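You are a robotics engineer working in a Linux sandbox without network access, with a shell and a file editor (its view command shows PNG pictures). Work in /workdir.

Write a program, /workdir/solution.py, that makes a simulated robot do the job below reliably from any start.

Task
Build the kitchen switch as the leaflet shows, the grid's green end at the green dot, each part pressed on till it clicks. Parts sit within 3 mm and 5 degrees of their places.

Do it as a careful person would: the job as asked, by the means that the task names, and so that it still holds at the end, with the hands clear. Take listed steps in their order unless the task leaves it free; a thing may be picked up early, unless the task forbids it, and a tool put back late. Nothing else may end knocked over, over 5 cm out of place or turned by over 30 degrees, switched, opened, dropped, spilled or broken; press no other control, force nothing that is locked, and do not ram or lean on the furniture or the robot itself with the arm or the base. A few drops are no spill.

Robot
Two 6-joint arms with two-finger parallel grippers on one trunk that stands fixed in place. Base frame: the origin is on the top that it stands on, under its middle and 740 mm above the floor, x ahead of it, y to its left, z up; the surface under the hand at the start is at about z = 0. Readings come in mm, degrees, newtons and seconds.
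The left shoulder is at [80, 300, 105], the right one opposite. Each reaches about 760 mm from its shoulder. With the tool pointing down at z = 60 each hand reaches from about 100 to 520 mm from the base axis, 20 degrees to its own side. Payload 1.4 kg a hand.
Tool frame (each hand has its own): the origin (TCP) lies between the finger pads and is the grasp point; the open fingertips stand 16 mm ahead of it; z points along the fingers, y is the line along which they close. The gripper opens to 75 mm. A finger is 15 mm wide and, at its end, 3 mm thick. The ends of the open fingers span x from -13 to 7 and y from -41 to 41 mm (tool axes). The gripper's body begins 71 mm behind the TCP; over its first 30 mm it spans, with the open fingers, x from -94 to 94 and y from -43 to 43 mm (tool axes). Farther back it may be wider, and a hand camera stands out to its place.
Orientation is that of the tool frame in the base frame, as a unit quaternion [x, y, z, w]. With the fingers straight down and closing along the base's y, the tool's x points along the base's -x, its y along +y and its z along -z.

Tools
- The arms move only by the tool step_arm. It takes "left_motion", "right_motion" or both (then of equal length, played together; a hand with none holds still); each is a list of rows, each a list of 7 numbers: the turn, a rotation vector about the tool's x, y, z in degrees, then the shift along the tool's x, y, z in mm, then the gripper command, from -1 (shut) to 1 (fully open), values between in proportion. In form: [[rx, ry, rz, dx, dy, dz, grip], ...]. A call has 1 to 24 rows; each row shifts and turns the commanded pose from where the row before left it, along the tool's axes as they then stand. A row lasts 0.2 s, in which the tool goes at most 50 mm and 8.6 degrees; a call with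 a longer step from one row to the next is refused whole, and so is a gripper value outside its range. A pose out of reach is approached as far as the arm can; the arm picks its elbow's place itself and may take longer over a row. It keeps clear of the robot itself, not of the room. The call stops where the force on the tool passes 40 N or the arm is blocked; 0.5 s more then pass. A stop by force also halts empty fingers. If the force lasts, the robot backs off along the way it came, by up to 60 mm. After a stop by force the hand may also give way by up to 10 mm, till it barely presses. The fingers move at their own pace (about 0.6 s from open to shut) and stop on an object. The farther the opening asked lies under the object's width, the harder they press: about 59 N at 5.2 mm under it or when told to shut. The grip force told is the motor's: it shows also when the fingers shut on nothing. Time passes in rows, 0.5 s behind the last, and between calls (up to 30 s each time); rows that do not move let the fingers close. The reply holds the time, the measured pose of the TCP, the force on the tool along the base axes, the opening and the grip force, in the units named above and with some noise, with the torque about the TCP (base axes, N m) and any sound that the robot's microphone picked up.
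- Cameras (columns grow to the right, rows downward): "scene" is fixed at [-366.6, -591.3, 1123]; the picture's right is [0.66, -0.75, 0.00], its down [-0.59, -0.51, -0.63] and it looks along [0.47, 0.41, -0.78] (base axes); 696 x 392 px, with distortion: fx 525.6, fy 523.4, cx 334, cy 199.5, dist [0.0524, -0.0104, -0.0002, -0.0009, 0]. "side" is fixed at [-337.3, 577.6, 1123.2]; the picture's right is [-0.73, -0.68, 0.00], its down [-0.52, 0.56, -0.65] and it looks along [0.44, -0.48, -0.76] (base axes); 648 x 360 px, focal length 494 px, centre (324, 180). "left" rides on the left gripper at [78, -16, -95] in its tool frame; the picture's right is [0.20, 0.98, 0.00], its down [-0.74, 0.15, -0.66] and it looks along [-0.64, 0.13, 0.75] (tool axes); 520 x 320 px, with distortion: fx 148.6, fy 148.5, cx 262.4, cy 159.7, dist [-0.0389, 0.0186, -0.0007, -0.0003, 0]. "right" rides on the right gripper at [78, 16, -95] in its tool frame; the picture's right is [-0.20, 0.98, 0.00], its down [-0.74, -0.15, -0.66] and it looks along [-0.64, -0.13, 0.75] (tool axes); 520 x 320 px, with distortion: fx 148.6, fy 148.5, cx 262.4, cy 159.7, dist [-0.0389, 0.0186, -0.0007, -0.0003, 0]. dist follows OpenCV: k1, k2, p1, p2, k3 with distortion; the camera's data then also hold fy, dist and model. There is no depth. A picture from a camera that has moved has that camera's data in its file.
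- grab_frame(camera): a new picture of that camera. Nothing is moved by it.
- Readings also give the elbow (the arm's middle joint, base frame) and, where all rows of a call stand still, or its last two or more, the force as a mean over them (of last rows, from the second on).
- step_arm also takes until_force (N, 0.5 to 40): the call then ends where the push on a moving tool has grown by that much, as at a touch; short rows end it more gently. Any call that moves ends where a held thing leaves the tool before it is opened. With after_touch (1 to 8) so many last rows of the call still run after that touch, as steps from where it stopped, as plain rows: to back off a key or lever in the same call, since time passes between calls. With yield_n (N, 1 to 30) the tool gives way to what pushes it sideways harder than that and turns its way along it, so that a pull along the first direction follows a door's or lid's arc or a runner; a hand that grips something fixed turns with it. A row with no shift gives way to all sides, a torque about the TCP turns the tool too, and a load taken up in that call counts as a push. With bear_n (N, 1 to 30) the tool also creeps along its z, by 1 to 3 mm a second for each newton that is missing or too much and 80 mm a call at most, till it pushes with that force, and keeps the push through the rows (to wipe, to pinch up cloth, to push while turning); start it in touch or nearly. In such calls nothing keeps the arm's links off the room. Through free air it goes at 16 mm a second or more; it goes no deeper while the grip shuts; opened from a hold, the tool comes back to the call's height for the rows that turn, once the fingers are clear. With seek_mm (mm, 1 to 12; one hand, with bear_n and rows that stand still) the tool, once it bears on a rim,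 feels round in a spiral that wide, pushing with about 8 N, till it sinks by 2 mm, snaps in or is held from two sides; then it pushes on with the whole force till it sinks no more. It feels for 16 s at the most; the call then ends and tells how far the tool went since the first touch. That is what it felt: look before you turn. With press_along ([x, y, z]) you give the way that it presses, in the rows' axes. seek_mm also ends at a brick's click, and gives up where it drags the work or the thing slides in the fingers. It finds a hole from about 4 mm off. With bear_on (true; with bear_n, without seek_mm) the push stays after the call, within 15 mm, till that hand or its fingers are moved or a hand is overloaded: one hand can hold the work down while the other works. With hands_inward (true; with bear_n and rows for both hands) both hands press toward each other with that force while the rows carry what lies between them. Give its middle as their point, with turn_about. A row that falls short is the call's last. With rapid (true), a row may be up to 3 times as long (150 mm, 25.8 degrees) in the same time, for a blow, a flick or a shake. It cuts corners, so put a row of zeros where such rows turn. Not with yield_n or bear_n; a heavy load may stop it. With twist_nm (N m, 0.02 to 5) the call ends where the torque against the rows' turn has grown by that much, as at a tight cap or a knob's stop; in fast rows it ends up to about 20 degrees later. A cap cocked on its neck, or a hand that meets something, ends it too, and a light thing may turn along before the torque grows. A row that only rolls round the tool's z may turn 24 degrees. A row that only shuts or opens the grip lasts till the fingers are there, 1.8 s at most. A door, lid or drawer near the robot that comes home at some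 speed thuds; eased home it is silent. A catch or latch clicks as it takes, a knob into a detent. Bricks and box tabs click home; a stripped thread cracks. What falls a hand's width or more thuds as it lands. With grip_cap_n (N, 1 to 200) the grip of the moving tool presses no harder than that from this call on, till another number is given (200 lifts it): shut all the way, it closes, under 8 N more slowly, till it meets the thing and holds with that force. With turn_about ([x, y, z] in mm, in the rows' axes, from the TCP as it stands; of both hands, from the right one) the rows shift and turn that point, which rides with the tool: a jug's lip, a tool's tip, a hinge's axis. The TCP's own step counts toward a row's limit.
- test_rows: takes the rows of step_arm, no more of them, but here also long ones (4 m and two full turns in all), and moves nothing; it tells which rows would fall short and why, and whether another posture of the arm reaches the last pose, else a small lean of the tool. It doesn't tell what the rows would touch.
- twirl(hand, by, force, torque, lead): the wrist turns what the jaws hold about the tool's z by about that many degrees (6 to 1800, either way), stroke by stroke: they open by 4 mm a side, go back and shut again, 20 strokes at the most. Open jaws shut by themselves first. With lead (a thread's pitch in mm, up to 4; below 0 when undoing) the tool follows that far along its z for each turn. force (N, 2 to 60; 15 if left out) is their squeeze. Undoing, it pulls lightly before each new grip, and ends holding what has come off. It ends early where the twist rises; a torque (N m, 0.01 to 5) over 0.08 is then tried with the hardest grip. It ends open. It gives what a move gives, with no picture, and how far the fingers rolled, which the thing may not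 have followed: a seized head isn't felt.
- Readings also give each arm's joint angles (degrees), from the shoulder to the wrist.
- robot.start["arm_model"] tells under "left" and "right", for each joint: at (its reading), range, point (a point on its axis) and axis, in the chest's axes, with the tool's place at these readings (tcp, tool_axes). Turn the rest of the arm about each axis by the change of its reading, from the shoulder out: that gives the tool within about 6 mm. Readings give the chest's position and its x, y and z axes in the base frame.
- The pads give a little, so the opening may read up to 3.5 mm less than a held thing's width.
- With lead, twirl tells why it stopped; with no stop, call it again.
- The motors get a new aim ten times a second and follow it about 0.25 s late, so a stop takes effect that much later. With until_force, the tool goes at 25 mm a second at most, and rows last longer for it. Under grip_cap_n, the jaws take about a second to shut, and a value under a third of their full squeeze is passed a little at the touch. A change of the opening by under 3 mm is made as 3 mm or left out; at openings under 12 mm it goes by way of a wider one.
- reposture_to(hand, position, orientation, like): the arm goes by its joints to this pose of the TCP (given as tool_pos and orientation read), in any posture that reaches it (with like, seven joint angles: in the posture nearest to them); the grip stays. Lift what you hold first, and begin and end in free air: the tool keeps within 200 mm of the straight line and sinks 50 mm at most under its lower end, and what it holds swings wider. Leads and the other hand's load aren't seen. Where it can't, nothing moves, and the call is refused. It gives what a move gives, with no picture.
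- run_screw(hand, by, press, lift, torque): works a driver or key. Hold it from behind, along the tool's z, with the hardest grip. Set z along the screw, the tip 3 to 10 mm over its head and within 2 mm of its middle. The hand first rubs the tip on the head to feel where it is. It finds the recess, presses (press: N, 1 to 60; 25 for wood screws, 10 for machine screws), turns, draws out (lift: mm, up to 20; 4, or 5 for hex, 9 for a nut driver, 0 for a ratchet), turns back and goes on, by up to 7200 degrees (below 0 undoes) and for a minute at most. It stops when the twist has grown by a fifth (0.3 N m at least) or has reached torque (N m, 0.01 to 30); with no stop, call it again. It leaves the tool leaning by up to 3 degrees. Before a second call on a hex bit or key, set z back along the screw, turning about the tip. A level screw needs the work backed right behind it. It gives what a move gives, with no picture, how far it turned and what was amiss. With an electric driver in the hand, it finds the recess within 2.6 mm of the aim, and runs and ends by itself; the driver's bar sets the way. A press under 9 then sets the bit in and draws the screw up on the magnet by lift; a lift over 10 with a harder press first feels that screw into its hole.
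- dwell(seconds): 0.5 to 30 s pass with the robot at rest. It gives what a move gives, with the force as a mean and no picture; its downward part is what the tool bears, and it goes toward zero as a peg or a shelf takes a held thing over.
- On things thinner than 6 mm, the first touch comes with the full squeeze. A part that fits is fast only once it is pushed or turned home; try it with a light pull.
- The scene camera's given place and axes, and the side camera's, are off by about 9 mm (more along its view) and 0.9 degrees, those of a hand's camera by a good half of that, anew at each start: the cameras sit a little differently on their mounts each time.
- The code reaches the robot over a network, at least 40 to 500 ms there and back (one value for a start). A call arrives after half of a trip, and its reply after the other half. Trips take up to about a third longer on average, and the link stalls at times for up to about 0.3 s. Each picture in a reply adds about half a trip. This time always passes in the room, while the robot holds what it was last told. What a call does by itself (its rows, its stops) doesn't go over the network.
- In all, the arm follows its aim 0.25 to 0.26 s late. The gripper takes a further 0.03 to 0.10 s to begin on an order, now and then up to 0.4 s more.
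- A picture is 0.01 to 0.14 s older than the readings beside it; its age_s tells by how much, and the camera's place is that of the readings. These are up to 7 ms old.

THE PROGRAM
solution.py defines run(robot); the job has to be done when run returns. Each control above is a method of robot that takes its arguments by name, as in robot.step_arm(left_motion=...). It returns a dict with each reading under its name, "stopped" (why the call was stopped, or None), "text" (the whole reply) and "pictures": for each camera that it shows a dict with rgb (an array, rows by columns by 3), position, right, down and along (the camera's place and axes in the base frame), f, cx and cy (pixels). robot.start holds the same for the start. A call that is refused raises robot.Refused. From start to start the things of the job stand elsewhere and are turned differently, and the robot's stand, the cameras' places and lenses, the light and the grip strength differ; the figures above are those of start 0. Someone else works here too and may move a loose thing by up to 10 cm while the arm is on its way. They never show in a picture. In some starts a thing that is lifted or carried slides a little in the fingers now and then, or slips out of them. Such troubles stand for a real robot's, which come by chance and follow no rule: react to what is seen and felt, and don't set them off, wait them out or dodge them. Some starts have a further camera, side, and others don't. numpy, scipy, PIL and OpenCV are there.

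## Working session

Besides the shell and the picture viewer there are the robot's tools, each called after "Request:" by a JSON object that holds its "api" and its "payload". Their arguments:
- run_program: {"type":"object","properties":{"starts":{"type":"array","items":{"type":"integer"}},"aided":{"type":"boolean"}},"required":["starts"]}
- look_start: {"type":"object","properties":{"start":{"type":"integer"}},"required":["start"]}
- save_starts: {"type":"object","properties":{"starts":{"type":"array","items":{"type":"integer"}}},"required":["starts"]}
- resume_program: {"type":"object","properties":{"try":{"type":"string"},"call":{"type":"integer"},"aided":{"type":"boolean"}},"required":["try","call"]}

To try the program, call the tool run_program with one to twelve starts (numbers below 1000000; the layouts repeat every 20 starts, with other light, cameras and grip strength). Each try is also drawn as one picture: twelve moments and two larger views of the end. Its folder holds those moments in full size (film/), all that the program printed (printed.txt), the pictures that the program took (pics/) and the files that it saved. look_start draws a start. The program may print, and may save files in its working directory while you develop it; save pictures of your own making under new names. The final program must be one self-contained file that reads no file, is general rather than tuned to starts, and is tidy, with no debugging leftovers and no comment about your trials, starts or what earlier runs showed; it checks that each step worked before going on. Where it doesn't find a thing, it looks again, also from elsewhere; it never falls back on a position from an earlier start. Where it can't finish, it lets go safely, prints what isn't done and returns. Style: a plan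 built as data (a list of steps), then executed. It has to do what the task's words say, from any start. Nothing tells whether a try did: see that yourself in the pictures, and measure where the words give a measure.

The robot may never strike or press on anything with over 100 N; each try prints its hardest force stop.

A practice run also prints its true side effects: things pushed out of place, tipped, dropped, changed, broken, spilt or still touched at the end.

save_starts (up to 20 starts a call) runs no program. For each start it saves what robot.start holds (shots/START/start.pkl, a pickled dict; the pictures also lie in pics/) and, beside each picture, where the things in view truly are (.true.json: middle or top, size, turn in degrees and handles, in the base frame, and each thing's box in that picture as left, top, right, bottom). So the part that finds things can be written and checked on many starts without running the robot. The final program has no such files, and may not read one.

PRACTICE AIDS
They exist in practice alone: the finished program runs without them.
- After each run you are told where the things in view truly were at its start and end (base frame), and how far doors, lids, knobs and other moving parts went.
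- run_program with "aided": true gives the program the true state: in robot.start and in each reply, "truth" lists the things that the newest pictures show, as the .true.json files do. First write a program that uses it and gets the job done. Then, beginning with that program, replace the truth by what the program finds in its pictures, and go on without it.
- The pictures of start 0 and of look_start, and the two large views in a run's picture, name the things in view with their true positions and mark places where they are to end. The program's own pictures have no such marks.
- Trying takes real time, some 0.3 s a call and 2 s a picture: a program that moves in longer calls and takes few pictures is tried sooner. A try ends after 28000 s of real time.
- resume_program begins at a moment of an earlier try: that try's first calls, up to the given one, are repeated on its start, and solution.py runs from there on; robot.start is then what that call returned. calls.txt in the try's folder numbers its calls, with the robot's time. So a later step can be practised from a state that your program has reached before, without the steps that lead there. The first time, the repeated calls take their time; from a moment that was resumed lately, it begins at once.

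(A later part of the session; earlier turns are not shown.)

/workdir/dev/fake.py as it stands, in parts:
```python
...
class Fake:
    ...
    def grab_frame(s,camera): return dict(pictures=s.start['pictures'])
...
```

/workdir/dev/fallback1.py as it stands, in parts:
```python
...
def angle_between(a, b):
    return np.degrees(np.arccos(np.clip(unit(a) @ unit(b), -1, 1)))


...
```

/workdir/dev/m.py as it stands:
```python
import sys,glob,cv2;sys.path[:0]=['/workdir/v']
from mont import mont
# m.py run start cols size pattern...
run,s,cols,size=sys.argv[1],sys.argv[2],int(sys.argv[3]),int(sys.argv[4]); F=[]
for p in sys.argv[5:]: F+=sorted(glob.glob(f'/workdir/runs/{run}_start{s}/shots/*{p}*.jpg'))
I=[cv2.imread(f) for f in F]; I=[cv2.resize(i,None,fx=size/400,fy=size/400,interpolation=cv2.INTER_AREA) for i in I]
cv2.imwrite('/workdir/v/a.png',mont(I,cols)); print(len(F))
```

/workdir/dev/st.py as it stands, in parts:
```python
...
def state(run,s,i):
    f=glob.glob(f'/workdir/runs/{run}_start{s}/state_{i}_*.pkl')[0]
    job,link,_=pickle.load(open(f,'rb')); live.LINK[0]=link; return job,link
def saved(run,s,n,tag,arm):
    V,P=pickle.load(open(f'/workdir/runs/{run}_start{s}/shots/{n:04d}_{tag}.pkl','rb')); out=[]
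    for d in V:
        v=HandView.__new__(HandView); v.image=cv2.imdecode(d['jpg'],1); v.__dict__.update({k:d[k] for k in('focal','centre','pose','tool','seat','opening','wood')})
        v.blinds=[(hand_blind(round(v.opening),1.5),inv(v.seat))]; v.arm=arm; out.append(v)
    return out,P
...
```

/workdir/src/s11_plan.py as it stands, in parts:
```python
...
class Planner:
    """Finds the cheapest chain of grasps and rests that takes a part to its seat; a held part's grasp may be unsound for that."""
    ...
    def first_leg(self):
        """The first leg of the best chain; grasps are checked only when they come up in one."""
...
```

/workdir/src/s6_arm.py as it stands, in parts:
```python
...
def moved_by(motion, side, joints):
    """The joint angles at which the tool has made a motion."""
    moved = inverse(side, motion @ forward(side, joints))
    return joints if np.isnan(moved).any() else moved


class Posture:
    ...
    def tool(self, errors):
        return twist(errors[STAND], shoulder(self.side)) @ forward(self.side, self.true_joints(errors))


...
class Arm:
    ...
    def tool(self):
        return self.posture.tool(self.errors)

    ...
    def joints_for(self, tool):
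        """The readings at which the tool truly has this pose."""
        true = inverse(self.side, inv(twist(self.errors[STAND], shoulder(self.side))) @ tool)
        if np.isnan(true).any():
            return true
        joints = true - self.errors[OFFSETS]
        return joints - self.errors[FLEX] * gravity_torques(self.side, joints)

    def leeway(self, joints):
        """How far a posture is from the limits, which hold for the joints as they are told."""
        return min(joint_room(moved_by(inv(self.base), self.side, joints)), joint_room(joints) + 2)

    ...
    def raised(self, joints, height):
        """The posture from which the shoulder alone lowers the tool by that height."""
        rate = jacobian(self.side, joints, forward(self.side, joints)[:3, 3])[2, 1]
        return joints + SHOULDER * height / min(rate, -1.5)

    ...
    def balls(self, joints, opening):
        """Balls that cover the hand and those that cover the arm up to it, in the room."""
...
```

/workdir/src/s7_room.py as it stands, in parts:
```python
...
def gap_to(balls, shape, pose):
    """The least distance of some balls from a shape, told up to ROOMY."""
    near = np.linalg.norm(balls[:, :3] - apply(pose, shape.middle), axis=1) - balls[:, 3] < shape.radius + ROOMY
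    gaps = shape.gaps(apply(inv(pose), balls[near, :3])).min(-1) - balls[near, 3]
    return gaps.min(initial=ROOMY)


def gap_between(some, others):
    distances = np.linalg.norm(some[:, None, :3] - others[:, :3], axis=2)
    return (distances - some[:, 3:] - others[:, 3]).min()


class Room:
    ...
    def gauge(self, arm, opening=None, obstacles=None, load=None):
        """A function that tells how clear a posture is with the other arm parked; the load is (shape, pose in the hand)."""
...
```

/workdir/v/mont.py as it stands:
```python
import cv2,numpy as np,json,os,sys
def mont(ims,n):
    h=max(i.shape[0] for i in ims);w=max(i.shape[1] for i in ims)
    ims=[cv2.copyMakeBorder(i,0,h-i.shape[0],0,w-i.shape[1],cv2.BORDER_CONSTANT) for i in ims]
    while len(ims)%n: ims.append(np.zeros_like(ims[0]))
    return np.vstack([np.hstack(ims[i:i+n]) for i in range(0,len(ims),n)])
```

Request:
{"api": "run_program", "payload": {"starts": [5,11,14,15,16,17,19], "aided": true}}

```text
start 5: the program ran to its end; ended at 1721 s after 706 calls; force stops 0; side effects: none; picture: runs/029_start5/film.png
truly, at the start (base frame, mm): switch mounting block middle [252.0, 80.0, 23.0], turned -166.0 degrees; switch grid middle [374.0, 393.0, 16.0], turned -131.0 degrees; dimmer module middle [338.0, -160.0, 21.0], turned -104.0 degrees; black switch module middle [428.0, -278.0, 20.0], turned 0.0 degrees; red switch module middle [309.0, -91.0, 20.0], turned -157.0 degrees; fuse module middle [274.0, -294.0, 16.0], turned -90.0 degrees; switch cover plate middle [225.0, 313.0, 16.0], turned -132.0 degrees; fuse carrier middle [369.0, -197.0, 16.0], turned 61.0 degrees; dimmer knob middle [436.0, -119.0, 17.0], turned -139.0 degrees; switch frame board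 middle [318.0, 371.0, 9.0], turned -77.0 degrees; switch module board middle [330.0, -180.0, 13.0], turned -90.0 degrees; switch leaflet middle [601.0, -10.0, 133.0], turned -91.0 degrees
truly, at the end (base frame, mm): switch mounting block middle [252.0, 80.0, 23.0], turned -166.0 degrees; switch grid middle [252.0, 80.0, 47.0], turned -166.0 degrees; dimmer module middle [288.0, 89.0, 53.0], turned -166.0 degrees; black switch module middle [264.0, 83.0, 49.0], turned -166.0 degrees; red switch module middle [240.0, 77.0, 49.0], turned -166.0 degrees; fuse module middle [216.0, 71.0, 48.0], turned -166.0 degrees; switch cover plate middle [252.0, 80.0, 52.0], turned 14.0 degrees; fuse carrier middle [216.0, 71.0, 64.0], turned 14.0 degrees; dimmer knob middle [287.0, 89.0, 74.0], turned -107.0 degrees; switch frame board middle [318.0, 371.0, 9.0], turned -77.0 degrees; switch module board middle [330.0, -180.0, 13.0], turned -90.0 degrees
cpu 179 calls 706

start 11: the program ran to its end; ended at 1522 s after 673 calls; force stops 0; side effects: none; picture: runs/029_start11/film.png
truly, at the start (base frame, mm): switch mounting block middle [251.0, -36.0, 23.0], turned -13.0 degrees; switch grid middle [402.0, 144.0, 18.0], turned 77.0 degrees; dimmer module middle [304.0, -220.0, 21.0], turned -163.0 degrees; black switch module middle [309.0, -388.0, 20.0], turned 125.0 degrees; red switch module middle [227.0, -322.0, 20.0], turned 179.0 degrees; fuse module middle [391.0, -305.0, 20.0], turned -44.0 degrees; switch cover plate middle [261.0, 239.0, 16.0], turned -32.0 degrees; fuse carrier middle [438.0, -249.0, 16.0], turned -87.0 degrees; dimmer knob middle [327.0, -288.0, 17.0], turned -134.0 degrees; switch module board middle [336.0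, -303.0, 13.0], turned -94.0 degrees; switch frame board middle [339.0, 220.0, 9.0], turned -107.0 degrees; switch leaflet middle [594.0, -29.0, 133.0], turned -91.0 degrees
truly, at the end (base frame, mm): switch mounting block middle [251.0, -36.0, 23.0], turned -13.0 degrees; switch grid middle [251.0, -36.0, 47.0], turned 167.0 degrees; dimmer module middle [287.0, -44.0, 53.0], turned 168.0 degrees; black switch module middle [263.0, -39.0, 49.0], turned 167.0 degrees; red switch module middle [239.0, -34.0, 49.0], turned 167.0 degrees; fuse module middle [215.0, -28.0, 48.0], turned 168.0 degrees; switch cover plate middle [251.0, -36.0, 52.0], turned -13.0 degrees; fuse carrier middle [215.0, -29.0, 64.0], turned 168.0 degrees; dimmer knob middle [287.0, -44.0, 75.0], turned 113.0 degrees; switch module board middle [336.0, -303.0, 13.0], turned -94.0 degrees; switch frame board middle [339.0, 220.0, 9.0], turned -107.0 degrees
cpu 174 calls 673

start 14: the program ran to its end; ended at 1790 s after 740 calls; force stops 0; side effects: none; picture: runs/029_start14/film.png
truly, at the start (base frame, mm): switch mounting block middle [258.0, -55.0, 23.0], turned -6.0 degrees; switch grid middle [346.0, 244.0, 18.0], turned -119.0 degrees; dimmer module middle [253.0, -326.0, 21.0], turned -115.0 degrees; black switch module middle [354.0, -344.0, 20.0], turned -92.0 degrees; red switch module middle [276.0, -430.0, 20.0], turned 36.0 degrees; fuse module middle [266.0, -231.0, 18.0], turned 103.0 degrees; switch cover plate middle [185.0, 181.0, 16.0], turned 179.0 degrees; fuse carrier middle [201.0, -362.0, 16.0], turned -171.0 degrees; dimmer knob middle [358.0, -426.0, 17.0], turned -119.0 degrees; switch frame board middle [268.0, 179.0,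 9.0], turned -86.0 degrees; switch module board middle [273.0, -339.0, 13.0], turned -85.0 degrees; switch leaflet middle [530.0, -121.0, 133.0], turned -91.0 degrees
truly, at the end (base frame, mm): switch mounting block middle [258.0, -55.0, 23.0], turned -6.0 degrees; switch grid middle [258.0, -55.0, 47.0], turned -6.0 degrees; dimmer module middle [222.0, -51.0, 53.0], turned 174.0 degrees; black switch module middle [246.0, -54.0, 50.0], turned 175.0 degrees; red switch module middle [270.0, -56.0, 49.0], turned 175.0 degrees; fuse module middle [295.0, -59.0, 48.0], turned 175.0 degrees; switch cover plate middle [258.0, -55.0, 52.0], turned 175.0 degrees; fuse carrier middle [295.0, -59.0, 64.0], turned 176.0 degrees; dimmer knob middle [222.0, -51.0, 75.0], turned -20.0 degrees; switch module board middle [273.0, -339.0, 13.0], turned -85.0 degrees; switch frame board middle [268.0, 179.0, 9.0], turned -86.0 degrees; switch leaflet middle [530.0, -121.0, 133.0], turned -91.0 degrees
fit dimmer: something is in the way of putting the dimmer down
[[  9.3 -27.7 149.8  21.9  94.4 -91.6]
 [  9.3 -33.9 152.3  21.9  94.4 -91.6]
 [  8.8 -42.6 155.7  21.9  95.2 -90.7]
 [  8.3 -47.3 157.5  21.9  95.3 -87.9]
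 [  7.5 -49.1 158.   21.9  95.5 -83.3]
 [  6.7 -50.4 158.5  21.8  95.7 -78.7]
 [  5.8 -51.4 158.7  21.8  95.9 -74. ]
 [  5.  -51.8 158.8  21.8  96.2 -69.3]
 [  4.1 -52.  158.8  21.8  96.4 -64.5]
 [  3.2 -52.2 158.7  21.8  96.6 -59.8]
 [  2.4 -52.4 156.6  21.8  96.8 -55. ]
 [  1.5 -52.6 156.6  21.8  97.  -50.3]
 [  0.7 -52.8 156.5  21.8  97.2 -45.5]
 [ -0.2 -53.  156.5  20.9  97.5 -40.7]
 [ -1.1 -53.2 156.4  20.9  97.7 -36. ]
 [ -1.9 -53.3 156.4  20.9  97.9 -31.2]
 [ -2.8 -53.5 156.4  20.9  98.1 -26.4]
 [ -3.7 -53.7 156.3  20.9  98.3 -21.7]
 [ -4.5 -53.9 156.3  20.9  98.5 -16.9]
 [ -5.4 -54.1 156.3  20.9  98.8 -12.1]
 [ -6.3 -54.3 156.2  20.9  99.   -7.3]
 [ -7.1 -54.5 156.2  20.9  99.2  -2.6]
 [ -8.  -54.7 156.2  20.8  99.4   2.2]
 [ -8.9 -54.9 156.1  20.8  99.6   7. ]] [ -3.99 -53.54 157.74  21.07  97.28 -22.25] [ -4.82 -60.4  157.94  28.24  96.31 -22.33]
cpu 166 calls 740

start 15: the program ran to its end; ended at 2036 s after 763 calls; force stops 0; side effects: none; picture: runs/029_start15/film.png
truly, at the start (base frame, mm): switch mounting block middle [298.0, 59.0, 23.0], turned -89.0 degrees; switch grid middle [374.0, 264.0, 18.0], turned 28.0 degrees; dimmer module middle [292.0, -223.0, 21.0], turned 130.0 degrees; black switch module middle [333.0, -293.0, 17.0], turned -92.0 degrees; red switch module middle [206.0, -154.0, 18.0], turned 178.0 degrees; fuse module middle [349.0, -106.0, 20.0], turned -70.0 degrees; switch cover plate middle [251.0, 405.0, 16.0], turned 110.0 degrees; fuse carrier middle [225.0, -106.0, 16.0], turned -16.0 degrees; dimmer knob middle [331.0, -159.0, 17.0], turned -15.0 degrees; switch frame board middle [305.0, 340.0, 9.0], turned -99.0 degrees; switch module board middle [322.0, -181.0, 13.0], turned -92.0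 degrees; switch leaflet middle [593.0, 74.0, 133.0], turned -90.0 degrees
truly, at the end (base frame, mm): switch mounting block middle [298.0, 59.0, 23.0], turned -89.0 degrees; switch grid middle [298.0, 59.0, 47.0], turned -89.0 degrees; dimmer module middle [297.0, 95.0, 53.0], turned -89.0 degrees; black switch module middle [298.0, 71.0, 49.0], turned -89.0 degrees; red switch module middle [298.0, 46.0, 49.0], turned -89.0 degrees; fuse module middle [299.0, 22.0, 48.0], turned 91.0 degrees; switch cover plate middle [298.0, 59.0, 52.0], turned -89.0 degrees; fuse carrier middle [299.0, 22.0, 64.0], turned -88.0 degrees; dimmer knob middle [297.0, 95.0, 75.0], turned -151.0 degrees; switch frame board middle [305.0, 340.0, 9.0], turned -99.0 degrees; switch module board middle [331.0, -181.0, 13.0], turned -92.0 degrees; switch leaflet middle [593.0, 74.0, 133.0], turned -90.0 degrees
[[ 54.5   7.3 113.   71.2 119.3  58.7]
 [ 55.    3.2 117.5  70.5 118.4  57.8]
 [ 55.7   0.1 120.9  69.9 118.1  54.5]
 [ 56.8  -1.7 122.9  69.1 117.7  49.9]
 [ 57.9  -3.4 124.6  68.3 117.2  45.3]
 [ 58.9  -4.8 126.   67.5 116.8  40.7]
 [ 60.   -6.1 127.3  66.7 116.4  36.1]
 [ 61.   -7.4 128.6  65.9 115.9  31.5]
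 [ 62.1  -8.7 129.9  65.1 115.5  27. ]
 [ 63.2  -9.9 131.2  64.3 115.1  22.4]
 [ 64.2 -11.2 132.4  63.5 114.7  17.9]
 [ 65.3 -12.5 133.7  62.7 114.3  13.3]
 [ 66.3 -13.7 135.   61.9 113.8   8.8]
 [ 67.4 -15.  136.2  61.1 113.4   4.2]
 [ 68.4 -16.2 137.5  60.4 113.   -0.3]
 [ 69.5 -17.5 138.8  59.6 112.6  -4.8]
 [ 70.5 -18.8 140.   58.8 112.1  -9.3]
 [ 71.5 -20.  141.3  58.  111.7 -13.8]
 [ 72.6 -21.3 142.5  57.2 111.3 -18.3]
 [ 73.6 -22.5 143.8  56.4 110.9 -22.8]
 [ 74.7 -23.8 145.1  55.7 110.5 -27.3]
 [ 75.7 -25.  146.3  54.9 110.1 -31.8]
 [ 76.7 -26.3 147.6  54.1 109.6 -36.2]
 [ 77.8 -27.5 148.8  53.3 109.2 -40.7]] [ 65.17 -12.32 133.7   63.   114.99  13.3 ] [ 64.17 -11.82 133.09  62.9  114.29  12.13]
fit red switch: the fingers didn't get round the red switch
fit red switch: the red switch is no longer where it was
cpu 204 calls 763

start 16: the program ran to its end; ended at 1734 s after 734 calls; force stops 0; side effects: none; picture: runs/029_start16/film.png
truly, at the start (base frame, mm): switch mounting block middle [346.0, -5.0, 23.0], turned 172.0 degrees; switch grid middle [413.0, 183.0, 18.0], turned 138.0 degrees; dimmer module middle [226.0, -364.0, 21.0], turned -24.0 degrees; black switch module middle [333.0, -290.0, 20.0], turned -18.0 degrees; red switch module middle [322.0, -208.0, 20.0], turned 126.0 degrees; fuse module middle [281.0, -280.0, 20.0], turned -172.0 degrees; switch cover plate middle [235.0, 221.0, 16.0], turned 37.0 degrees; fuse carrier middle [416.0, -207.0, 16.0], turned 60.0 degrees; dimmer knob middle [262.0, -212.0, 17.0], turned -142.0 degrees; switch frame board middle [339.0, 240.0, 9.0], turned -94.0 degrees; switch module board middle [328.0, -269.0, 13.0], turned -91.0 degrees; switch leaflet middle [590.0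, -30.0, 133.0], turned -90.0 degrees
truly, at the end (base frame, mm): switch mounting block middle [346.0, -5.0, 23.0], turned 172.0 degrees; switch grid middle [346.0, -5.0, 47.0], turned 172.0 degrees; dimmer module middle [383.0, -10.0, 53.0], turned 172.0 degrees; black switch module middle [358.0, -6.0, 49.0], turned 172.0 degrees; red switch module middle [334.0, -3.0, 49.0], turned 172.0 degrees; fuse module middle [310.0, 1.0, 48.0], turned 172.0 degrees; switch cover plate middle [346.0, -5.0, 52.0], turned -8.0 degrees; fuse carrier middle [310.0, 0.0, 64.0], turned 172.0 degrees; dimmer knob middle [382.0, -10.0, 76.0], turned 55.0 degrees; switch module board middle [328.0, -269.0, 13.0], turned -91.0 degrees; switch frame board middle [339.0, 240.0, 9.0], turned -94.0 degrees
fit knob: the left arm can't reach that far
fit knob: the left arm can't reach that far
fit knob: the left arm can't reach that far
fit knob: the left arm can't reach that far
fit knob: the left arm can't reach that far
fit knob: the left arm can't reach that far
fit knob: the left arm can't reach that far
fit knob: the left arm can't reach that far
fit knob: the left arm can't reach that far
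fit knob: the left arm can't reach that far
FAILED Step(action='fit', subject='knob', attempts=10)
cpu 187 calls 734

start 17: the program ran to its end; ended at 1881 s after 755 calls; force stops 0; side effects: none; picture: runs/029_start17/film.png
truly, at the start (base frame, mm): switch mounting block middle [246.0, -31.0, 23.0], turned 164.0 degrees; switch grid middle [387.0, 178.0, 17.0], turned -48.0 degrees; dimmer module middle [316.0, -301.0, 21.0], turned 16.0 degrees; black switch module middle [255.0, -334.0, 29.0], turned -88.0 degrees; red switch module middle [316.0, -240.0, 20.0], turned -48.0 degrees; fuse module middle [417.0, -236.0, 20.0], turned -91.0 degrees; switch cover plate middle [221.0, 216.0, 16.0], turned 123.0 degrees; fuse carrier middle [339.0, -365.0, 16.0], turned -135.0 degrees; dimmer knob middle [242.0, -272.0, 17.0], turned -140.0 degrees; switch module board middle [313.0, -272.0, 13.0], turned -88.0 degrees; switch frame board middle [311.0, 223.0, 9.0], turned -89.0 degrees; switch leaflet middle [581.0, -57.0, 133.0], turned -86.0 degrees
truly, at the end (base frame, mm): switch mounting block middle [246.0, -31.0, 23.0], turned 164.0 degrees; switch grid middle [246.0, -31.0, 47.0], turned 164.0 degrees; dimmer module middle [281.0, -41.0, 53.0], turned 164.0 degrees; black switch module middle [257.0, -34.0, 50.0], turned -16.0 degrees; red switch module middle [234.0, -28.0, 49.0], turned -16.0 degrees; fuse module middle [210.0, -21.0, 48.0], turned -15.0 degrees; switch cover plate middle [246.0, -31.0, 52.0], turned 164.0 degrees; fuse carrier middle [210.0, -21.0, 64.0], turned -16.0 degrees; dimmer knob middle [281.0, -41.0, 75.0], turned 7.0 degrees; switch module board middle [314.0, -273.0, 13.0], turned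 -88.0 degrees; switch frame board middle [311.0, 223.0, 9.0], turned -89.0 degrees; switch leaflet middle [581.0, -57.0, 133.0], turned -86.0 degrees
fit fuse carrier: the fuse carrier doesn't go in
cpu 184 calls 755

start 19: the program ran to its end; ended at 2164 s after 864 calls; force stops 1, the hardest at 40 N; side effects: none; picture: runs/029_start19/film.png
truly, at the start (base frame, mm): switch mounting block middle [310.0, 70.0, 23.0], turned -90.0 degrees; switch grid middle [417.0, 365.0, 12.0], turned -157.0 degrees; dimmer module middle [274.0, -99.0, 21.0], turned -108.0 degrees; black switch module middle [229.0, -214.0, 20.0], turned 73.0 degrees; red switch module middle [434.0, -142.0, 20.0], turned 42.0 degrees; fuse module middle [230.0, -291.0, 17.0], turned -79.0 degrees; switch cover plate middle [320.0, 247.0, 16.0], turned 2.0 degrees; fuse carrier middle [358.0, -202.0, 16.0], turned -147.0 degrees; dimmer knob middle [319.0, -244.0, 17.0], turned 134.0 degrees; switch frame board middle [324.0, 340.0, 9.0], turned -89.0 degrees; switch module board middle [330.0, -180.0, 13.0], turned -90.0 degrees; switch leaflet middle [584.0, 19.0, 133.0], turned -93.0 degrees
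truly, at the end (base frame, mm): switch mounting block middle [310.0, 70.0, 23.0], turned -90.0 degrees; switch grid middle [310.0, 70.0, 47.0], turned -90.0 degrees; dimmer module middle [310.0, 107.0, 53.0], turned 90.0 degrees; black switch module middle [310.0, 82.0, 49.0], turned 90.0 degrees; red switch module middle [310.0, 58.0, 49.0], turned -90.0 degrees; fuse module middle [310.0, 33.0, 48.0], turned -90.0 degrees; switch cover plate middle [310.0, 70.0, 52.0], turned -90.0 degrees; fuse carrier middle [310.0, 33.0, 64.0], turned -90.0 degrees; dimmer knob middle [310.0, 107.0, 75.0], turned -62.0 degrees; switch frame board middle [324.0, 340.0, 9.0], turned -89.0 degrees; switch module board middle [331.0, -180.0, 13.0], turned -90.0 degrees
fit black switch: the black switch wasn't caught well
fit black switch: the black switch wasn't caught well
fit black switch: the fingers didn't get round the black switch
fit fuse module: the fuse module wasn't caught well
fit fuse module: the fuse module slipped out of the fingers
cpu 215 calls 864
```

```bash
cd /workdir; dev/sum 029 120 14; dev/n 029 16 690 734 | head -70
```

```text
== 029_start11: cpu 174 calls 673|
 157 SLID
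0 129 183 263 345 436 514 567 623 671 
== 029_start14:  [ -8.  -54.7 156.2  20.8  99.4   2.2]| [ -8.9 -54.9 156.1  20.8  99.6   7. ]] [ -3.99 -53.54 157.74  21.07  97.28 -22.25] [ -4.82 -60.4  157.94  28.24  96.31 -22.33]|cpu 166 calls 740|
 211 TROUBLE something is in the way of putting the dimmer down
 309 >> right hand out of reach, approached as far as the arm can: row 19 (row 19: the arm would meet the robot's bod
0 125 181 302 407 488 553 609 670 738 
== 029_start15: fit red switch: the fingers didn't get round the red switch|fit red switch: the red switch is no longer where it was|cpu 204 calls 763|
 362 >> right hand out of reach, approached as far as the arm can: row 13 (row 13: the arm would meet the robot's bod
 368 MOVED fuse module [349.0, -106.0, 20.0] [357.0, -107.0, 20.0] -70.0 -69.0
 368 MOVED fuse carrier [225.0, -106.0, 16.0] [233.0, -108.0, 16.0] -16.0 -15.0
 368 MOVED dimmer knob [331.0, -159.0, 17.0] [339.0, -160.0, 17.0] -15.0 -15.0
 368 MOVED switch module board [322.0, -181.0, 13.0] [331.0, -181.0, 13.0] -92.0 -92.0
 371 TROUBLE the fingers didn't get round the red switch
 382 TROUBLE the red switch is no longer where it was
 467 SLID
0 125 180 265 354 502 599 652 709 762 
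== 029_start16: fit knob: the left arm can't reach that far|FAILED Step(action='fit', subject='knob', attempts=10)|cpu 187 calls 734|
 640 TROUBLE the left arm can't reach that far
 650 TROUBLE the left arm can't reach that far
 660 TROUBLE the left arm can't reach that far
 671 TROUBLE the left arm can't reach that far
 682 TROUBLE the left arm can't reach that far
 694 TROUBLE the left arm can't reach that far
 704 TROUBLE the left arm can't reach that far
 714 TROUBLE the left arm can't reach that far
 723 TROUBLE the left arm can't reach that far
 733 TROUBLE the left arm can't reach that far
0 125 178 270 325 404 483 549 608 733 
== 029_start17: fit fuse carrier: the fuse carrier doesn't go in|cpu 184 calls 755|
 338 SLID
 642 TROUBLE the fuse carrier doesn't go in
0 127 206 261 318 401 483 537 701 753 
== 029_start19: fit fuse module: the fuse module wasn't caught well|fit fuse module: the fuse module slipped out of the fingers|cpu 215 calls 864|
 182 SLID
 300 TROUBLE the black switch wasn't caught well
 328 TROUBLE the black switch wasn't caught well
 345 TROUBLE the fingers didn't get round the black switch
 458 SLID
 507 >> stopped in row 4 (left hand): the force on the tool passed its limit at 40 N (the readings are from after the
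 542 TROUBLE the fuse module wasn't caught well
 584 >> stopped in row 6 (right hand): the held thing left the tool; the commanded pose is now the measured one
 585 TROUBLE the fuse module slipped out of the fingers
0 126 209 268 435 522 659 705 809 863 
== 029_start5: cpu 179 calls 706|
 370 SLID
0 126 172 235 319 415 471 533 657 705 
 694 refind block 0.42 [-0.5 0.52 -0.12 0.14 0. -0.07]
 694 recognised knob 0.37 (([382.11, -10.07, 75.01]), 1)
 694 HOME? knob 0.37 0.0 0.9 0.8 False 0
 694 TROUBLE the left arm can't reach that far
 694 STEP fit knob
 704 refind block 0.41 [-0.34 -0.36 -0.05 0.14 -0.03 -0.05]
 704 recognised knob 0.51 (([382.82, -9.46, 73.75]), 2)
 704 HOME? knob 0.51 0.4 -0.3 1.6 False 0
 704 TROUBLE the left arm can't reach that far
 704 STEP fit knob
 714 refind block 0.38 [0.1 0.53 0.01 0.04 -0.13 -0.17]
 714 recognised knob 0.33 (([382.48, -10.64, 74.25]), 2)
 714 HOME? knob 0.33 0.5 0.2 1.7 False 0
 714 TROUBLE the left arm can't reach that far
 714 STEP fit knob
 723 refind block 0.35 [-0.22 -0.68 0. 0.17 0.05 0.38]
 723 recognised knob 0.32 (([382.07, -9.27, 75.15]), 1)
 723 HOME? knob 0.32 0.6 1.0 1.2 False 0
 723 TROUBLE the left arm can't reach that far
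 723 STEP fit knob
 733 refind block 0.43 [1.1 0.06 0.09 0.1 -0.04 -0.2]
 733 recognised knob 0.35 (([381.21, -9.29, 75.65]), 1)
 733 HOME? knob 0.35 0.3 1.6 1.3 False 0
 733 TROUBLE the left arm can't reach that far
 733 STEP clear hands
```

```bash
cd /workdir; dev/n 029 15 354 385 "slip\?|SHORT|>> heard" | cut -c1-200; grep -h "out of reach" runs/029_start1[45]/notes.txt; echo; dev/n 029 14 181 215 "slip\?"
```

```text
 354 refind block 0.59 [0.84 0.06 0.15 -0.12 0.06 -0.09]
 354 recognised black switch 0.25 (([297.92, 69.84, 48.73]), 1)
 354 HOME? black switch 0.25 0.6 -0.2 1.3 True 1
 354 STEP fit red switch
 362 >> right hand out of reach, approached as far as the arm can: row 13 (row 13: the arm would meet the robot's body; short by 2.0 mm and 4.0 degrees)
 363 recognised red switch 0.28 (([207.54, -153.55, 18.41]), 113)
 363 HOME? red switch 0.28 220.7 -36.2 132.2 False 0
 363 plan 4.08 r-47(z1 o46) r+65(z45 o46) r-14(z45 o46) r-14(z29 o46)
 366 spot 0.42 1.00 [-0.41 0.21 0.13 -0.3 0.11 -0.09]
 367 land 1 0.47
 368 MOVED fuse module [349.0, -106.0, 20.0] [357.0, -107.0, 20.0] -70.0 -69.0
 368 MOVED fuse carrier [225.0, -106.0, 16.0] [233.0, -108.0, 16.0] -16.0 -15.0
 368 MOVED dimmer knob [331.0, -159.0, 17.0] [339.0, -160.0, 17.0] -15.0 -15.0
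 368 MOVED switch module board [322.0, -181.0, 13.0] [331.0, -181.0, 13.0] -92.0 -92.0
 369 descend [0.1 0.22 -1.42 0.01 0.91 -0.09] lead [-0.23 0.42 0.8 0.23 -0.69 0.29] relax [-0.04 0.37 -0.08 -0. -0.02 0.02] 0.40
 370 spot 0.22 1.00 [-0.01 0.2 0.42 -0.7 0.36 0.11]
 370 miss [4.14 6.5 -5.59]
 371 TROUBLE the fingers didn't get round the red switch
 371 STEP fit red switch
 382 recognised red switch 0.10 None
 382 TROUBLE the red switch is no longer where it was
 382 STEP fit red switch
 309    >> right hand out of reach, approached as far as the arm can: row 19 (row 19: the arm would meet the robot's body; short by 1.0 mm and 4.0 degrees)
 362    >> right hand out of reach, approached as far as the arm can: row 13 (row 13: the arm would meet the robot's body; short by 2.0 mm and 4.0 degrees)

 181 refind block 0.62 [0.09 -0.34 -0.01 -0.2 -0.16 0.05]
 181 recognised grid 0.46 (([259.32, -55.27, 46.03]), 1)
 181 HOME? grid 0.46 0.4 -0.5 0.8 True 1
 181 STEP fit dimmer
 191 recognised dimmer 0.24 (([254.93, -327.03, 22.43]), 86)
 191 HOME? dimmer 0.24 276.8 -30.6 108.1 False 0
 191 plan 3.45 r+20(z11 o46) r-65(z45 o46) r+0(z45 o46) r+0(z29 o46)
 195 spot 0.38 1.00 [-0. 0.23 -0.3 -0.4 0.41 0.07]
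 197 land 2 0.81
 199 descend [-0.04 -0.06 0.12 0.37 0.01 -0.02] lead [0.39 0.66 -0.63 0.12 0.04 0.06] relax [0. -0.05 -0.05 0.08 0.05 0.] 0.32
 200 spot 0.40 1.00 [0.18 0.19 0.24 -0.22 1.12 -0.48]
 200 miss [0.75 -0.44 -1.8]
 201 land 0 0.71
 203 descend [-0.06 -0.01 0.07 0.33 0.04 0.05] lead [0.42 -0.25 -0.45 0.43 0.04 0.04] relax [0. 0. 0. 0. 0. 0.] 0.32
 204 spot 0.39 1.00 [0.2 0.11 0.14 -0.21 0.83 -0.41]
 204 miss [0.61 -0.44 -1.74]
 205 opening 29.1 29.7
 207 grasp 0.47 0.89 [0.36 0.18 0.73 0.72 2.98 -0.75] 29.1
 207 true-est(tool) [0.57 2.89 2.15] in tool [9.97 2.71 17.53] down [-0.19 0.2 0.96]
 207 plan 2.69 r+16(z47 o46) r-61(z9 o46) r+0(z9 o46) r+0(z29 o46)
 210 grasp 0.39 0.89 [-0.3 0.27 0.38 0.81 0.67 -0.75] 29.1
 210 true-est(tool) [0.86 -2.29 -0.89] in tool [10.28 -2.56 15.23] down [0.86 -0.14 0.49]
 210 land 0 1.99
 211 put down [1.89 -7.24 20.18 -2.75 -3.03 0.77] 20.17900351915049
 211 TROUBLE something is in the way of putting the dimmer down
 211 STEP fit dimmer
 212 plan 2.80 r-60(z37 o46) r-63(z45 o46) r+0(z45 o46) r+0(z29 o46)
 215 grasp 0.44 0.89 [-0.44 0.33 0.19 0.42 -0.22 -0.89] 29.1
 215 true-est(tool) [0.53 0.66 -1.72] in tool [10.08 0.33 14.62] down [0.94 -0.02 0.35]
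 215 land 0 1.27
```

```bash
cd /workdir; dev/n 029 19 268 375 "slip\?|land|descend"; echo;  dev/n 029 19 522 590 "slip\?|land|descend"
```

```text
 268 refind block 0.39 [0.25 0.3 0.22 -0.1 0.07 -0.]
 268 recognised dimmer 0.35 (([308.72, 106.58, 54.9]), 1)
 268 HOME? dimmer 0.35 1.1 1.8 1.1 True 1
 268 STEP fit black switch
 280 recognised black switch 0.41 (([228.26, -212.99, 22.17]), 87)
 280 HOME? black switch 0.41 310.3 -30.6 88.1 False 0
 280 plan 3.17 r-45(z11 o46) r+42(z9 o46) r-14(z9 o46) r-14(z29 o46)
 283 spot 0.52 1.00 [-1.28 0.46 0.52 -0.07 0.79 -0.03]
 286 spot 0.33 1.00 [-0.84 0.25 1.33 -0.26 0.9 -0.11]
 286 miss [1.28 5.38 -2.19]
 297 spot 0.33 1.00 [-1.38 0.46 0.52 -0.14 1.09 0.]
 297 miss [1.18 -2.82 0.74]
 298 opening 0.0 29.7
 300 TROUBLE the black switch wasn't caught well
 300 STEP fit black switch
 310 recognised black switch 0.39 (([208.77, -194.24, 18.3]), 84)
 310 HOME? black switch 0.39 297.8 -34.3 88.2 False 0
 310 plan 3.39 r+32(z1 o46) r-57(z9 o46) r-14(z9 o46) r-14(z29 o46)
 314 spot 0.33 1.00 [-0.17 1.45 -0.56 -0.42 -0.64 0.2]
 319 spot 0.24 1.00 [-0.02 1.64 -0.53 -0.34 -0.4 -0.26]
 319 miss [-0.01 -2.03 2.34]
 325 spot 0.21 1.00 [-0.38 1.12 -0.31 0.21 0.33 0.92]
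 325 miss [0.8 -0.85 -0.25]
 326 opening 0.0 29.7
 328 TROUBLE the black switch wasn't caught well
 328 STEP fit black switch
 338 recognised black switch 0.39 (([207.12, -177.63, 18.19]), 89)
 338 HOME? black switch 0.39 283.3 -34.7 89.6 False 0
 338 plan 3.66 r-28(z2 o46) r+66(z45 o46) r-14(z45 o46) r-14(z29 o46)
 341 spot 0.48 1.00 [-1.77 0.85 1.13 -0.63 1.17 0.42]
 344 spot 0.32 1.00 [-1.8 0.76 1.03 -0.55 -0.07 0.11]
 344 miss [4.71 -4.96 -6.27]
 345 TROUBLE the fingers didn't get round the black switch
 345 STEP fit black switch
 354 recognised black switch 0.39 (([199.51, -161.93, 19.05]), 76)
 354 HOME? black switch 0.39 271.3 -33.0 109.0 False 0
 354 plan 4.00 r-36(z2 o39) r+39(z9 o39) r-14(z9 o46) r-14(z29 o46)
 358 spot 0.43 1.00 [0.6 -0.84 0.5 0.18 -0.26 0.06]
 362 spot 0.34 1.00 [0.73 -0.86 0.55 -0.43 -1.76 0.5]
 362 miss [0.57 2.44 -2.56]
 367 spot 0.37 1.00 [1.18 -0.81 0.82 -0.38 -0.52 0.54]
 367 miss [-0.78 0.26 -1.38]
 368 opening 23.0 22.8
 370 grasp 0.36 0.68 [0.14 0.84 -0.2 -0.79 -0.57 -0.09] 23.0
 370 true-est(tool) [-0.23 -0.97 1.72] in tool [-9.02 -1.11 21.38] down [0.63 0.27 0.73]
 370 plan 2.23 r-43(z48 o39) r+39(z9 o39) r-14(z9 o46) r-14(z29 o46)
 373 grasp 0.40 0.69 [0.03 0.78 -0.36 -1.48 -0.37 0.25] 22.6
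 373 true-est(tool) [-1.66 -1.41 1.24] in tool [-10.5 -1.44 21.05] down [-0.55 -0.18 0.82]
 374 put down [-0.19 -4.13 2.25 -2.84 -0.04 -0.7] 2.2410429602196515

 522 refind block 0.33 [0.43 0.37 0.09 -0.02 0.04 -0.1]
 522 recognised red switch 0.28 (([309.28, 57.79, 49.53]), 1)
 522 HOME? red switch 0.28 0.4 0.6 0.7 True 1
 522 STEP fit fuse module
 533 recognised fuse module 0.40 (([230.4 , -291.71, 17.55]), 75)
 533 HOME? fuse module 0.40 333.3 -34.1 85.4 False 0
 533 plan 3.38 r-22(z1 o46) r+57(z45 o46) r-14(z45 o46) r-14(z29 o46)
 537 spot 0.55 1.00 [-1.43 -0.76 0.94 -0.88 0.97 0.77]
 539 spot 0.37 1.00 [-1.52 -0.75 0.78 -0.77 0.85 1.14]
 539 miss [-0.11 0.05 0.2]
 540 opening 11.7 29.7
 542 TROUBLE the fuse module wasn't caught well
 542 STEP fit fuse module
 551 recognised fuse module 0.39 (([230.21, -305.22, 18.49]), 75)
 551 HOME? fuse module 0.39 342.9 -33.2 98.1 False 0
 551 plan 3.96 r+35(z1 o39) r-39(z0 o39) r-14(z0 o46) r-14(z29 o46)
 555 spot 0.46 1.00 [0.43 0.1 -0.39 -0.25 -0.28 0.36]
 558 spot 0.37 1.00 [-0.24 -0.99 -0.1 0.84 -0.79 0.3]
 558 miss [1.48 1.53 0.31]
 559 opening 22.6 22.8
 561 grasp 0.52 0.77 [-0.66 0.41 0.41 -1.28 1.58 -0.27] 22.6
 561 true-est(tool) [-0.82 0.06 1.04] in tool [6.88 -0.6 24.75] down [-0.34 0.2 0.92]
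 561 plan 2.30 r+23(z41 o39) r-39(z9 o39) r-14(z9 o46) r-14(z29 o46)
 563 grasp 0.48 0.77 [-0.78 0.29 0.34 -1.27 1.28 -0.24] 22.6
 563 true-est(tool) [1.27 -0.92 0.04] in tool [8.93 -1.71 23.88] down [0.7 0.16 0.69]
 564 put down [-0.6 -0.94 0.78 0.21 -0.34 0.45] 0.7760934549106224
 576 recognised fuse module 0.47 (([250.74, -220.05, 28.81]), 0)
 576 HOME? fuse module 0.47 260.4 -18.9 60.9 False 0
 576 plan 1.20 r-14(z10 o46) r-14(z29 o46)
 579 spot 0.49 1.00 [0.2 0.18 -0.01 0.02 1.06 0.01]
 582 spot 0.58 1.00 [0.03 0.02 0.12 0.22 1.02 -0.2]
 582 miss [-0.34 0.36 -0.86]
 583 opening 29.2 29.7
 584 >> stopped in row 6 (right hand): the held thing left the tool; the commanded pose is now the measured one
 585 TROUBLE the fuse module slipped out of the fingers
 585 STEP fit fuse module
```

```bash
cd /workdir; python3 dev/m.py 029 19 4 300 0280_inspect0 0283_spot 0286_spot 0297_spot 0310_inspect0 0314_spot 0319_spot 0325_spot 0533_inspect0 0533_inspect1 0537_spot 0539_spot
```

```text
12
```

View /workdir/v/a.png

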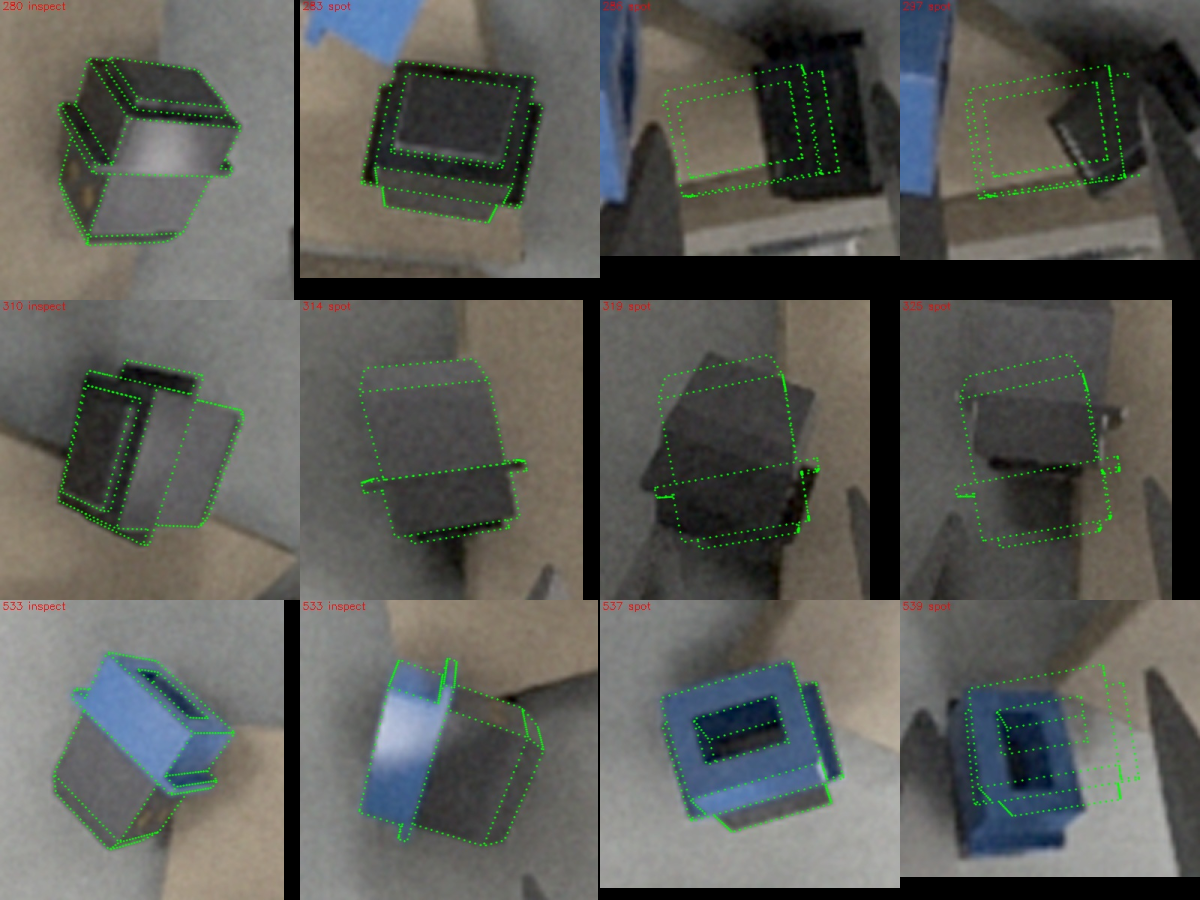

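```bash
cd /workdir/dev; cat > t31.py <<'E'
from st import *
def grasp_of(run,s,i,n,name,desc):
    job,link=state(run,s,i); part=job.parts[name]; arm=job.room.arms[1]
    V,P=saved(run,s,n,'inspect',arm); part.pose=P[0]
    pl=Planner(job.room,job.scout.block,part,[],True); leg=pl.first_leg(); arm=leg.arm
    q=arm.joints_for(leg.start@leg.grasp.pose)
    print(desc,'tilt %.0f'%angle_between((leg.start@leg.grasp.pose)[:3,2],-UP),q,leg.grasp.opening)
    print('  part gap',[round(float(gap_to(arm.balls(arm.raised(q,h),leg.grasp.opening)[0],part.shape,leg.start)),1) for h in (0,3,6,9,12,16,20,25,30,40)])
    print('  room gap',[round(float(pl.gauges[arm,leg.grasp.opening](arm.raised(q,h))),1) for h in (0,3,6,9,12,16,20,25,30,40)])
grasp_of('029',19,3,280,'black switch','19 black')
grasp_of('029',19,3,310,'black switch','19 black2')
grasp_of('029',19,5,533,'fuse module','19 fuse')
grasp_of('029',15,4,363,'red switch','15 red')
job,link=state('029',14,2); arm=job.room.arms[1]
for n in (210,215):
    V,P=saved('029',14,n,'grasp',arm); q=arm.joints_for(V[0].tool); print(n,q,moved_by(inv(arm.base),arm.side,q),V[0].tool[:3,3],V[0].tool[:3,2],arm.leeway(q))
    print([round(float(job.room.gauge(arm,30)(arm.raised(q,-h))),1) for h in (0,10,15,20,25,30,35)])
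E
python3 t31.py; cd ..; ls runs/029_start14/pics | awk -F_ '$1>=207 && $1<=216' | head; python3 dev/m.py 029 15 4 300 0363_inspect0 0366_spot 0370_spot 0382_inspect0
```

```text
19 black tilt 45 [ -8.07 -27.22 151.46  50.81  45.7  -81.9 ] 46.2
  part gap [3.6, 2.5, 2.5, 1.8, 0.0, -1.3, -1.4, 2.2, 7.0, 16.7]
  room gap [5.5, 9.2, 12.9, 13.6, 15.9, 19.4, 22.2, 26.3, 22.6, 16.9]
19 black2 tilt 32 [-14.78 -27.8  158.54  43.52  58.78  59.66] 46.2
  part gap [3.6, 3.2, 1.2, -1.7, -3.7, -2.0, -0.3, 1.8, 3.8, 10.7]
  room gap [3.9, 6.5, 9.1, 8.7, 10.1, 11.9, 11.0, 13.6, 14.4, 5.9]
19 fuse tilt 22 [ -6.6  -41.84 153.63  46.97  86.47  31.11] 46.2
  part gap [3.5, 2.3, 1.9, 1.2, 0.3, -1.4, 0.2, 5.4, 10.7, 21.5]
  room gap [8.9, 11.7, 13.6, 13.6, 11.8, 13.6, 13.5, 13.5, 10.8, 10.9]
15 red tilt 47 [ 79.11 -22.63 152.98  42.05 136.54  77.48] 46.2
  part gap [3.4, 2.4, 2.3, 1.0, 0.5, -1.7, -2.6, 1.1, 5.3, 14.1]
  room gap [2.4, 4.9, 7.5, 10.0, 10.6, 11.5, 12.8, 14.4, 18.8, 24.8]
210 [ 31.46  -3.56 130.24  40.98 151.96  93.49] [ 33.92  -6.18 131.67  47.05 151.68  98.88] [ 348.92 -267.84   78.62] [ 0.51 -0.71 -0.49] 19.11697825270555
[2.2, 3.2, 3.9, 4.6, 5.3, 6.1, 2.2]
215 [ 35.63 -31.59 155.43 -18.92  94.73   5.64] [ 39.22 -37.09 156.72 -14.46  98.01   7.28] [ 332.64 -115.79  118.55] [ 0.8   0.49 -0.35] 18.277869557106186
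[15.6, 16.2, 16.5, 16.9, 17.3, 17.7, 18.1]
211_right.json
211_right.png
213_right.json
213_right.png
216_right.json
216_right.png
3
```

View /workdir/v/a.png

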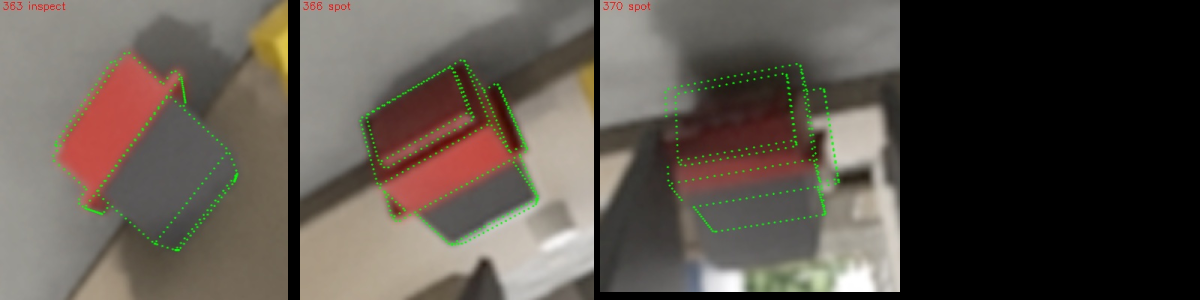

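```bash
cd /workdir/dev; sed -n '205,216p' ../runs/029_start14/calls.txt | cut -c1-250; cat > t32.py <<'E'
from st import *
job,link=state('029',14,2); arm=job.room.arms[1]
V,P=saved('029',14,210,'grasp',arm); q=arm.joints_for(V[0].tool)
for h in (0,8,15,25,35):
    qq=arm.raised(q,-h); hand,fore,upper=arm.balls(qq,30)
    coarse=np.vstack([hand[::15],hand[-28:],fore[:3]])
    print(h,qq[1].round(1),'own %.1f feet %.1f'%(gap_between(coarse,upper),gap_to(coarse,ROBOT_FEET,np.eye(4))),'table %.1f'%(hand[:,2]-hand[:,3]).min(),[(t.name[:6],round(float(gap_to(np.vstack([hand,fore]),t.shape,t.pose)),1)) for t in job.room.things if t.pose is not None and gap_to(np.vstack([hand,fore]),t.shape,t.pose)<30])
print(hand[-5],fore[:3])
E
python3 t32.py; python3 -c "
import cv2,numpy as np
a=[cv2.imread('/workdir/runs/029_start14/pics/%d_right.png'%n) for n in (211,213)]
cv2.imwrite('/workdir/v/a.png',np.hstack(a))"
```

```text
205 537.4 s step_arm
206 540.5 s step_arm
207 540.7 s grab_frame
208 548.4 s step_arm
209 550.7 s step_arm
210 550.9 s grab_frame
211 553.6 s step_arm
212 556.3 s step_arm
213 564.5 s step_arm
214 565.4 s step_arm
215 565.6 s grab_frame
216 568.3 s step_arm
0 -3.6 own 140.2 feet 40.0 table 37.2 [('block', 2.2)]
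8 -1.8 own 140.2 feet 40.0 table 29.1 [('block', 3.0)]
15 -0.2 own 140.2 feet 40.0 table 22.1 [('block', 3.9), ('fuse m', 23.9)]
25 2.0 own 140.2 feet 40.0 table 12.1 [('block', 5.3), ('fuse m', 23.4)]
35 4.2 own 140.2 feet 40.0 table 2.2 [('block', 7.0), ('board', 23.1), ('fuse m', 21.6)]
[ 296.17 -158.92   24.51   22.28] [[ 280.72 -165.02  240.75   42.  ]
 [ 280.95 -164.88  166.75   42.  ]
 [ 323.61 -138.79  166.93   42.  ]]
```

View /workdir/v/a.png

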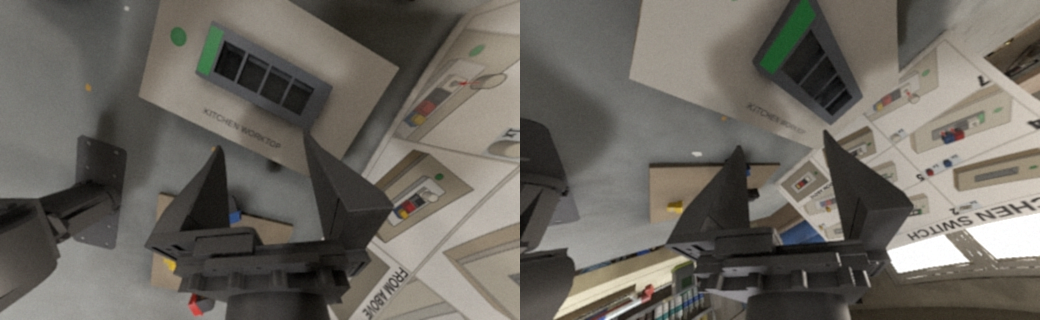

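```bash
cd /workdir; cat dev/probe2.py | head -30; cat > solution.py <<'E'
import numpy as np, cv2
def run(robot):
    print({k:v for k,v in robot.start.items() if k.startswith('right')})
    r=robot.dwell(seconds=1); print(r['right_force'],r['right_wrist_torque'],r['right_joint angles'])
    for c in ('scene','side','right','left'):
        try: cv2.imwrite('p_%s.png'%c,robot.grab_frame(camera=c)['pictures'][c]['rgb'][...,::-1])
        except Exception as e: print(e)
E
```

```text
import sys;sys.path[:0]=['/workdir/dev']
from live import *
import live
np.set_printoptions(precision=1,suppress=True,linewidth=170)
def load(robot,f):
    job,link,first=pickle.load(open(f,'rb')); link.robot=robot; link.start=robot.start; link.Refused=robot.Refused
    fresh={p.name:p for p in make_parts()}
    for n,p in job.parts.items(): p.__dict__.update({k:v for k,v in fresh[n].__dict__.items() if k not in('pose','fitted','last_seen','offered')})
    LINK[0]=link; return job,link
G=[None,None]
def tell(tag,arm,link):
    v=arm.look(); cv2.imwrite(f'p_{link.n}.jpg',v.image[...,::-1])
    f=Fit(GRID,v.tool@G[1],[v],spread(3,1,4,10,5,2),NEAR,slack=RIGID); G[1]=inv(v.tool)@f.pose
    print(tag,'F',arm.force,'op',arm.opening,'inhand %.2f'%f.score,untwist(inv(G[0])@G[1]),[(link.truth[n]['centre'],link.truth[n]['tilt'],link.truth[n]['foot_top_z']) for n in('switch grid','switch frame board')])
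def go(robot,f):
    job,link=load(robot,f); fit=job.fitter; part=job.parts['grid']
    job.scout.inspect(part)
    arm,part.pose,grasp,_,_=fit.plan(part)
    grasp=grasp._replace(pose=shift(0,0,-8.5)@grasp.pose)
    arm.set_opening(grasp.opening); fit.reach(arm,part,grasp); arm.set_opening(0)
    G[0]=G[1]=inv(grasp.pose)
    tell('grip',arm,link)
    tool=arm.tool; board=job.scout.boards[arm]
    k=np.sign((inv(part.pose)@board.pose)[1,3]); print('k',k,'tip z',apply(tool,FINGERTIPS))
    pivot=np.array([0,27*k,-8])
    def at(a,up=0): return arm.joints_for(shift(0,0,up)@part.pose@twist(np.array([0,0,0,-k*a,0,0]),pivot)@inv(part.pose)@tool)
    for a0,a1 in ((0,10),(10,20),(20,30),(30,40)):
        arm.follow([at(a,-5) for a in np.linspace(a0,a1,4)],8,free=False)
        tell('roll %d'%a1,arm,link)
    arm.follow([at(40,12)],8,free=False); tell('up',arm,link)
```

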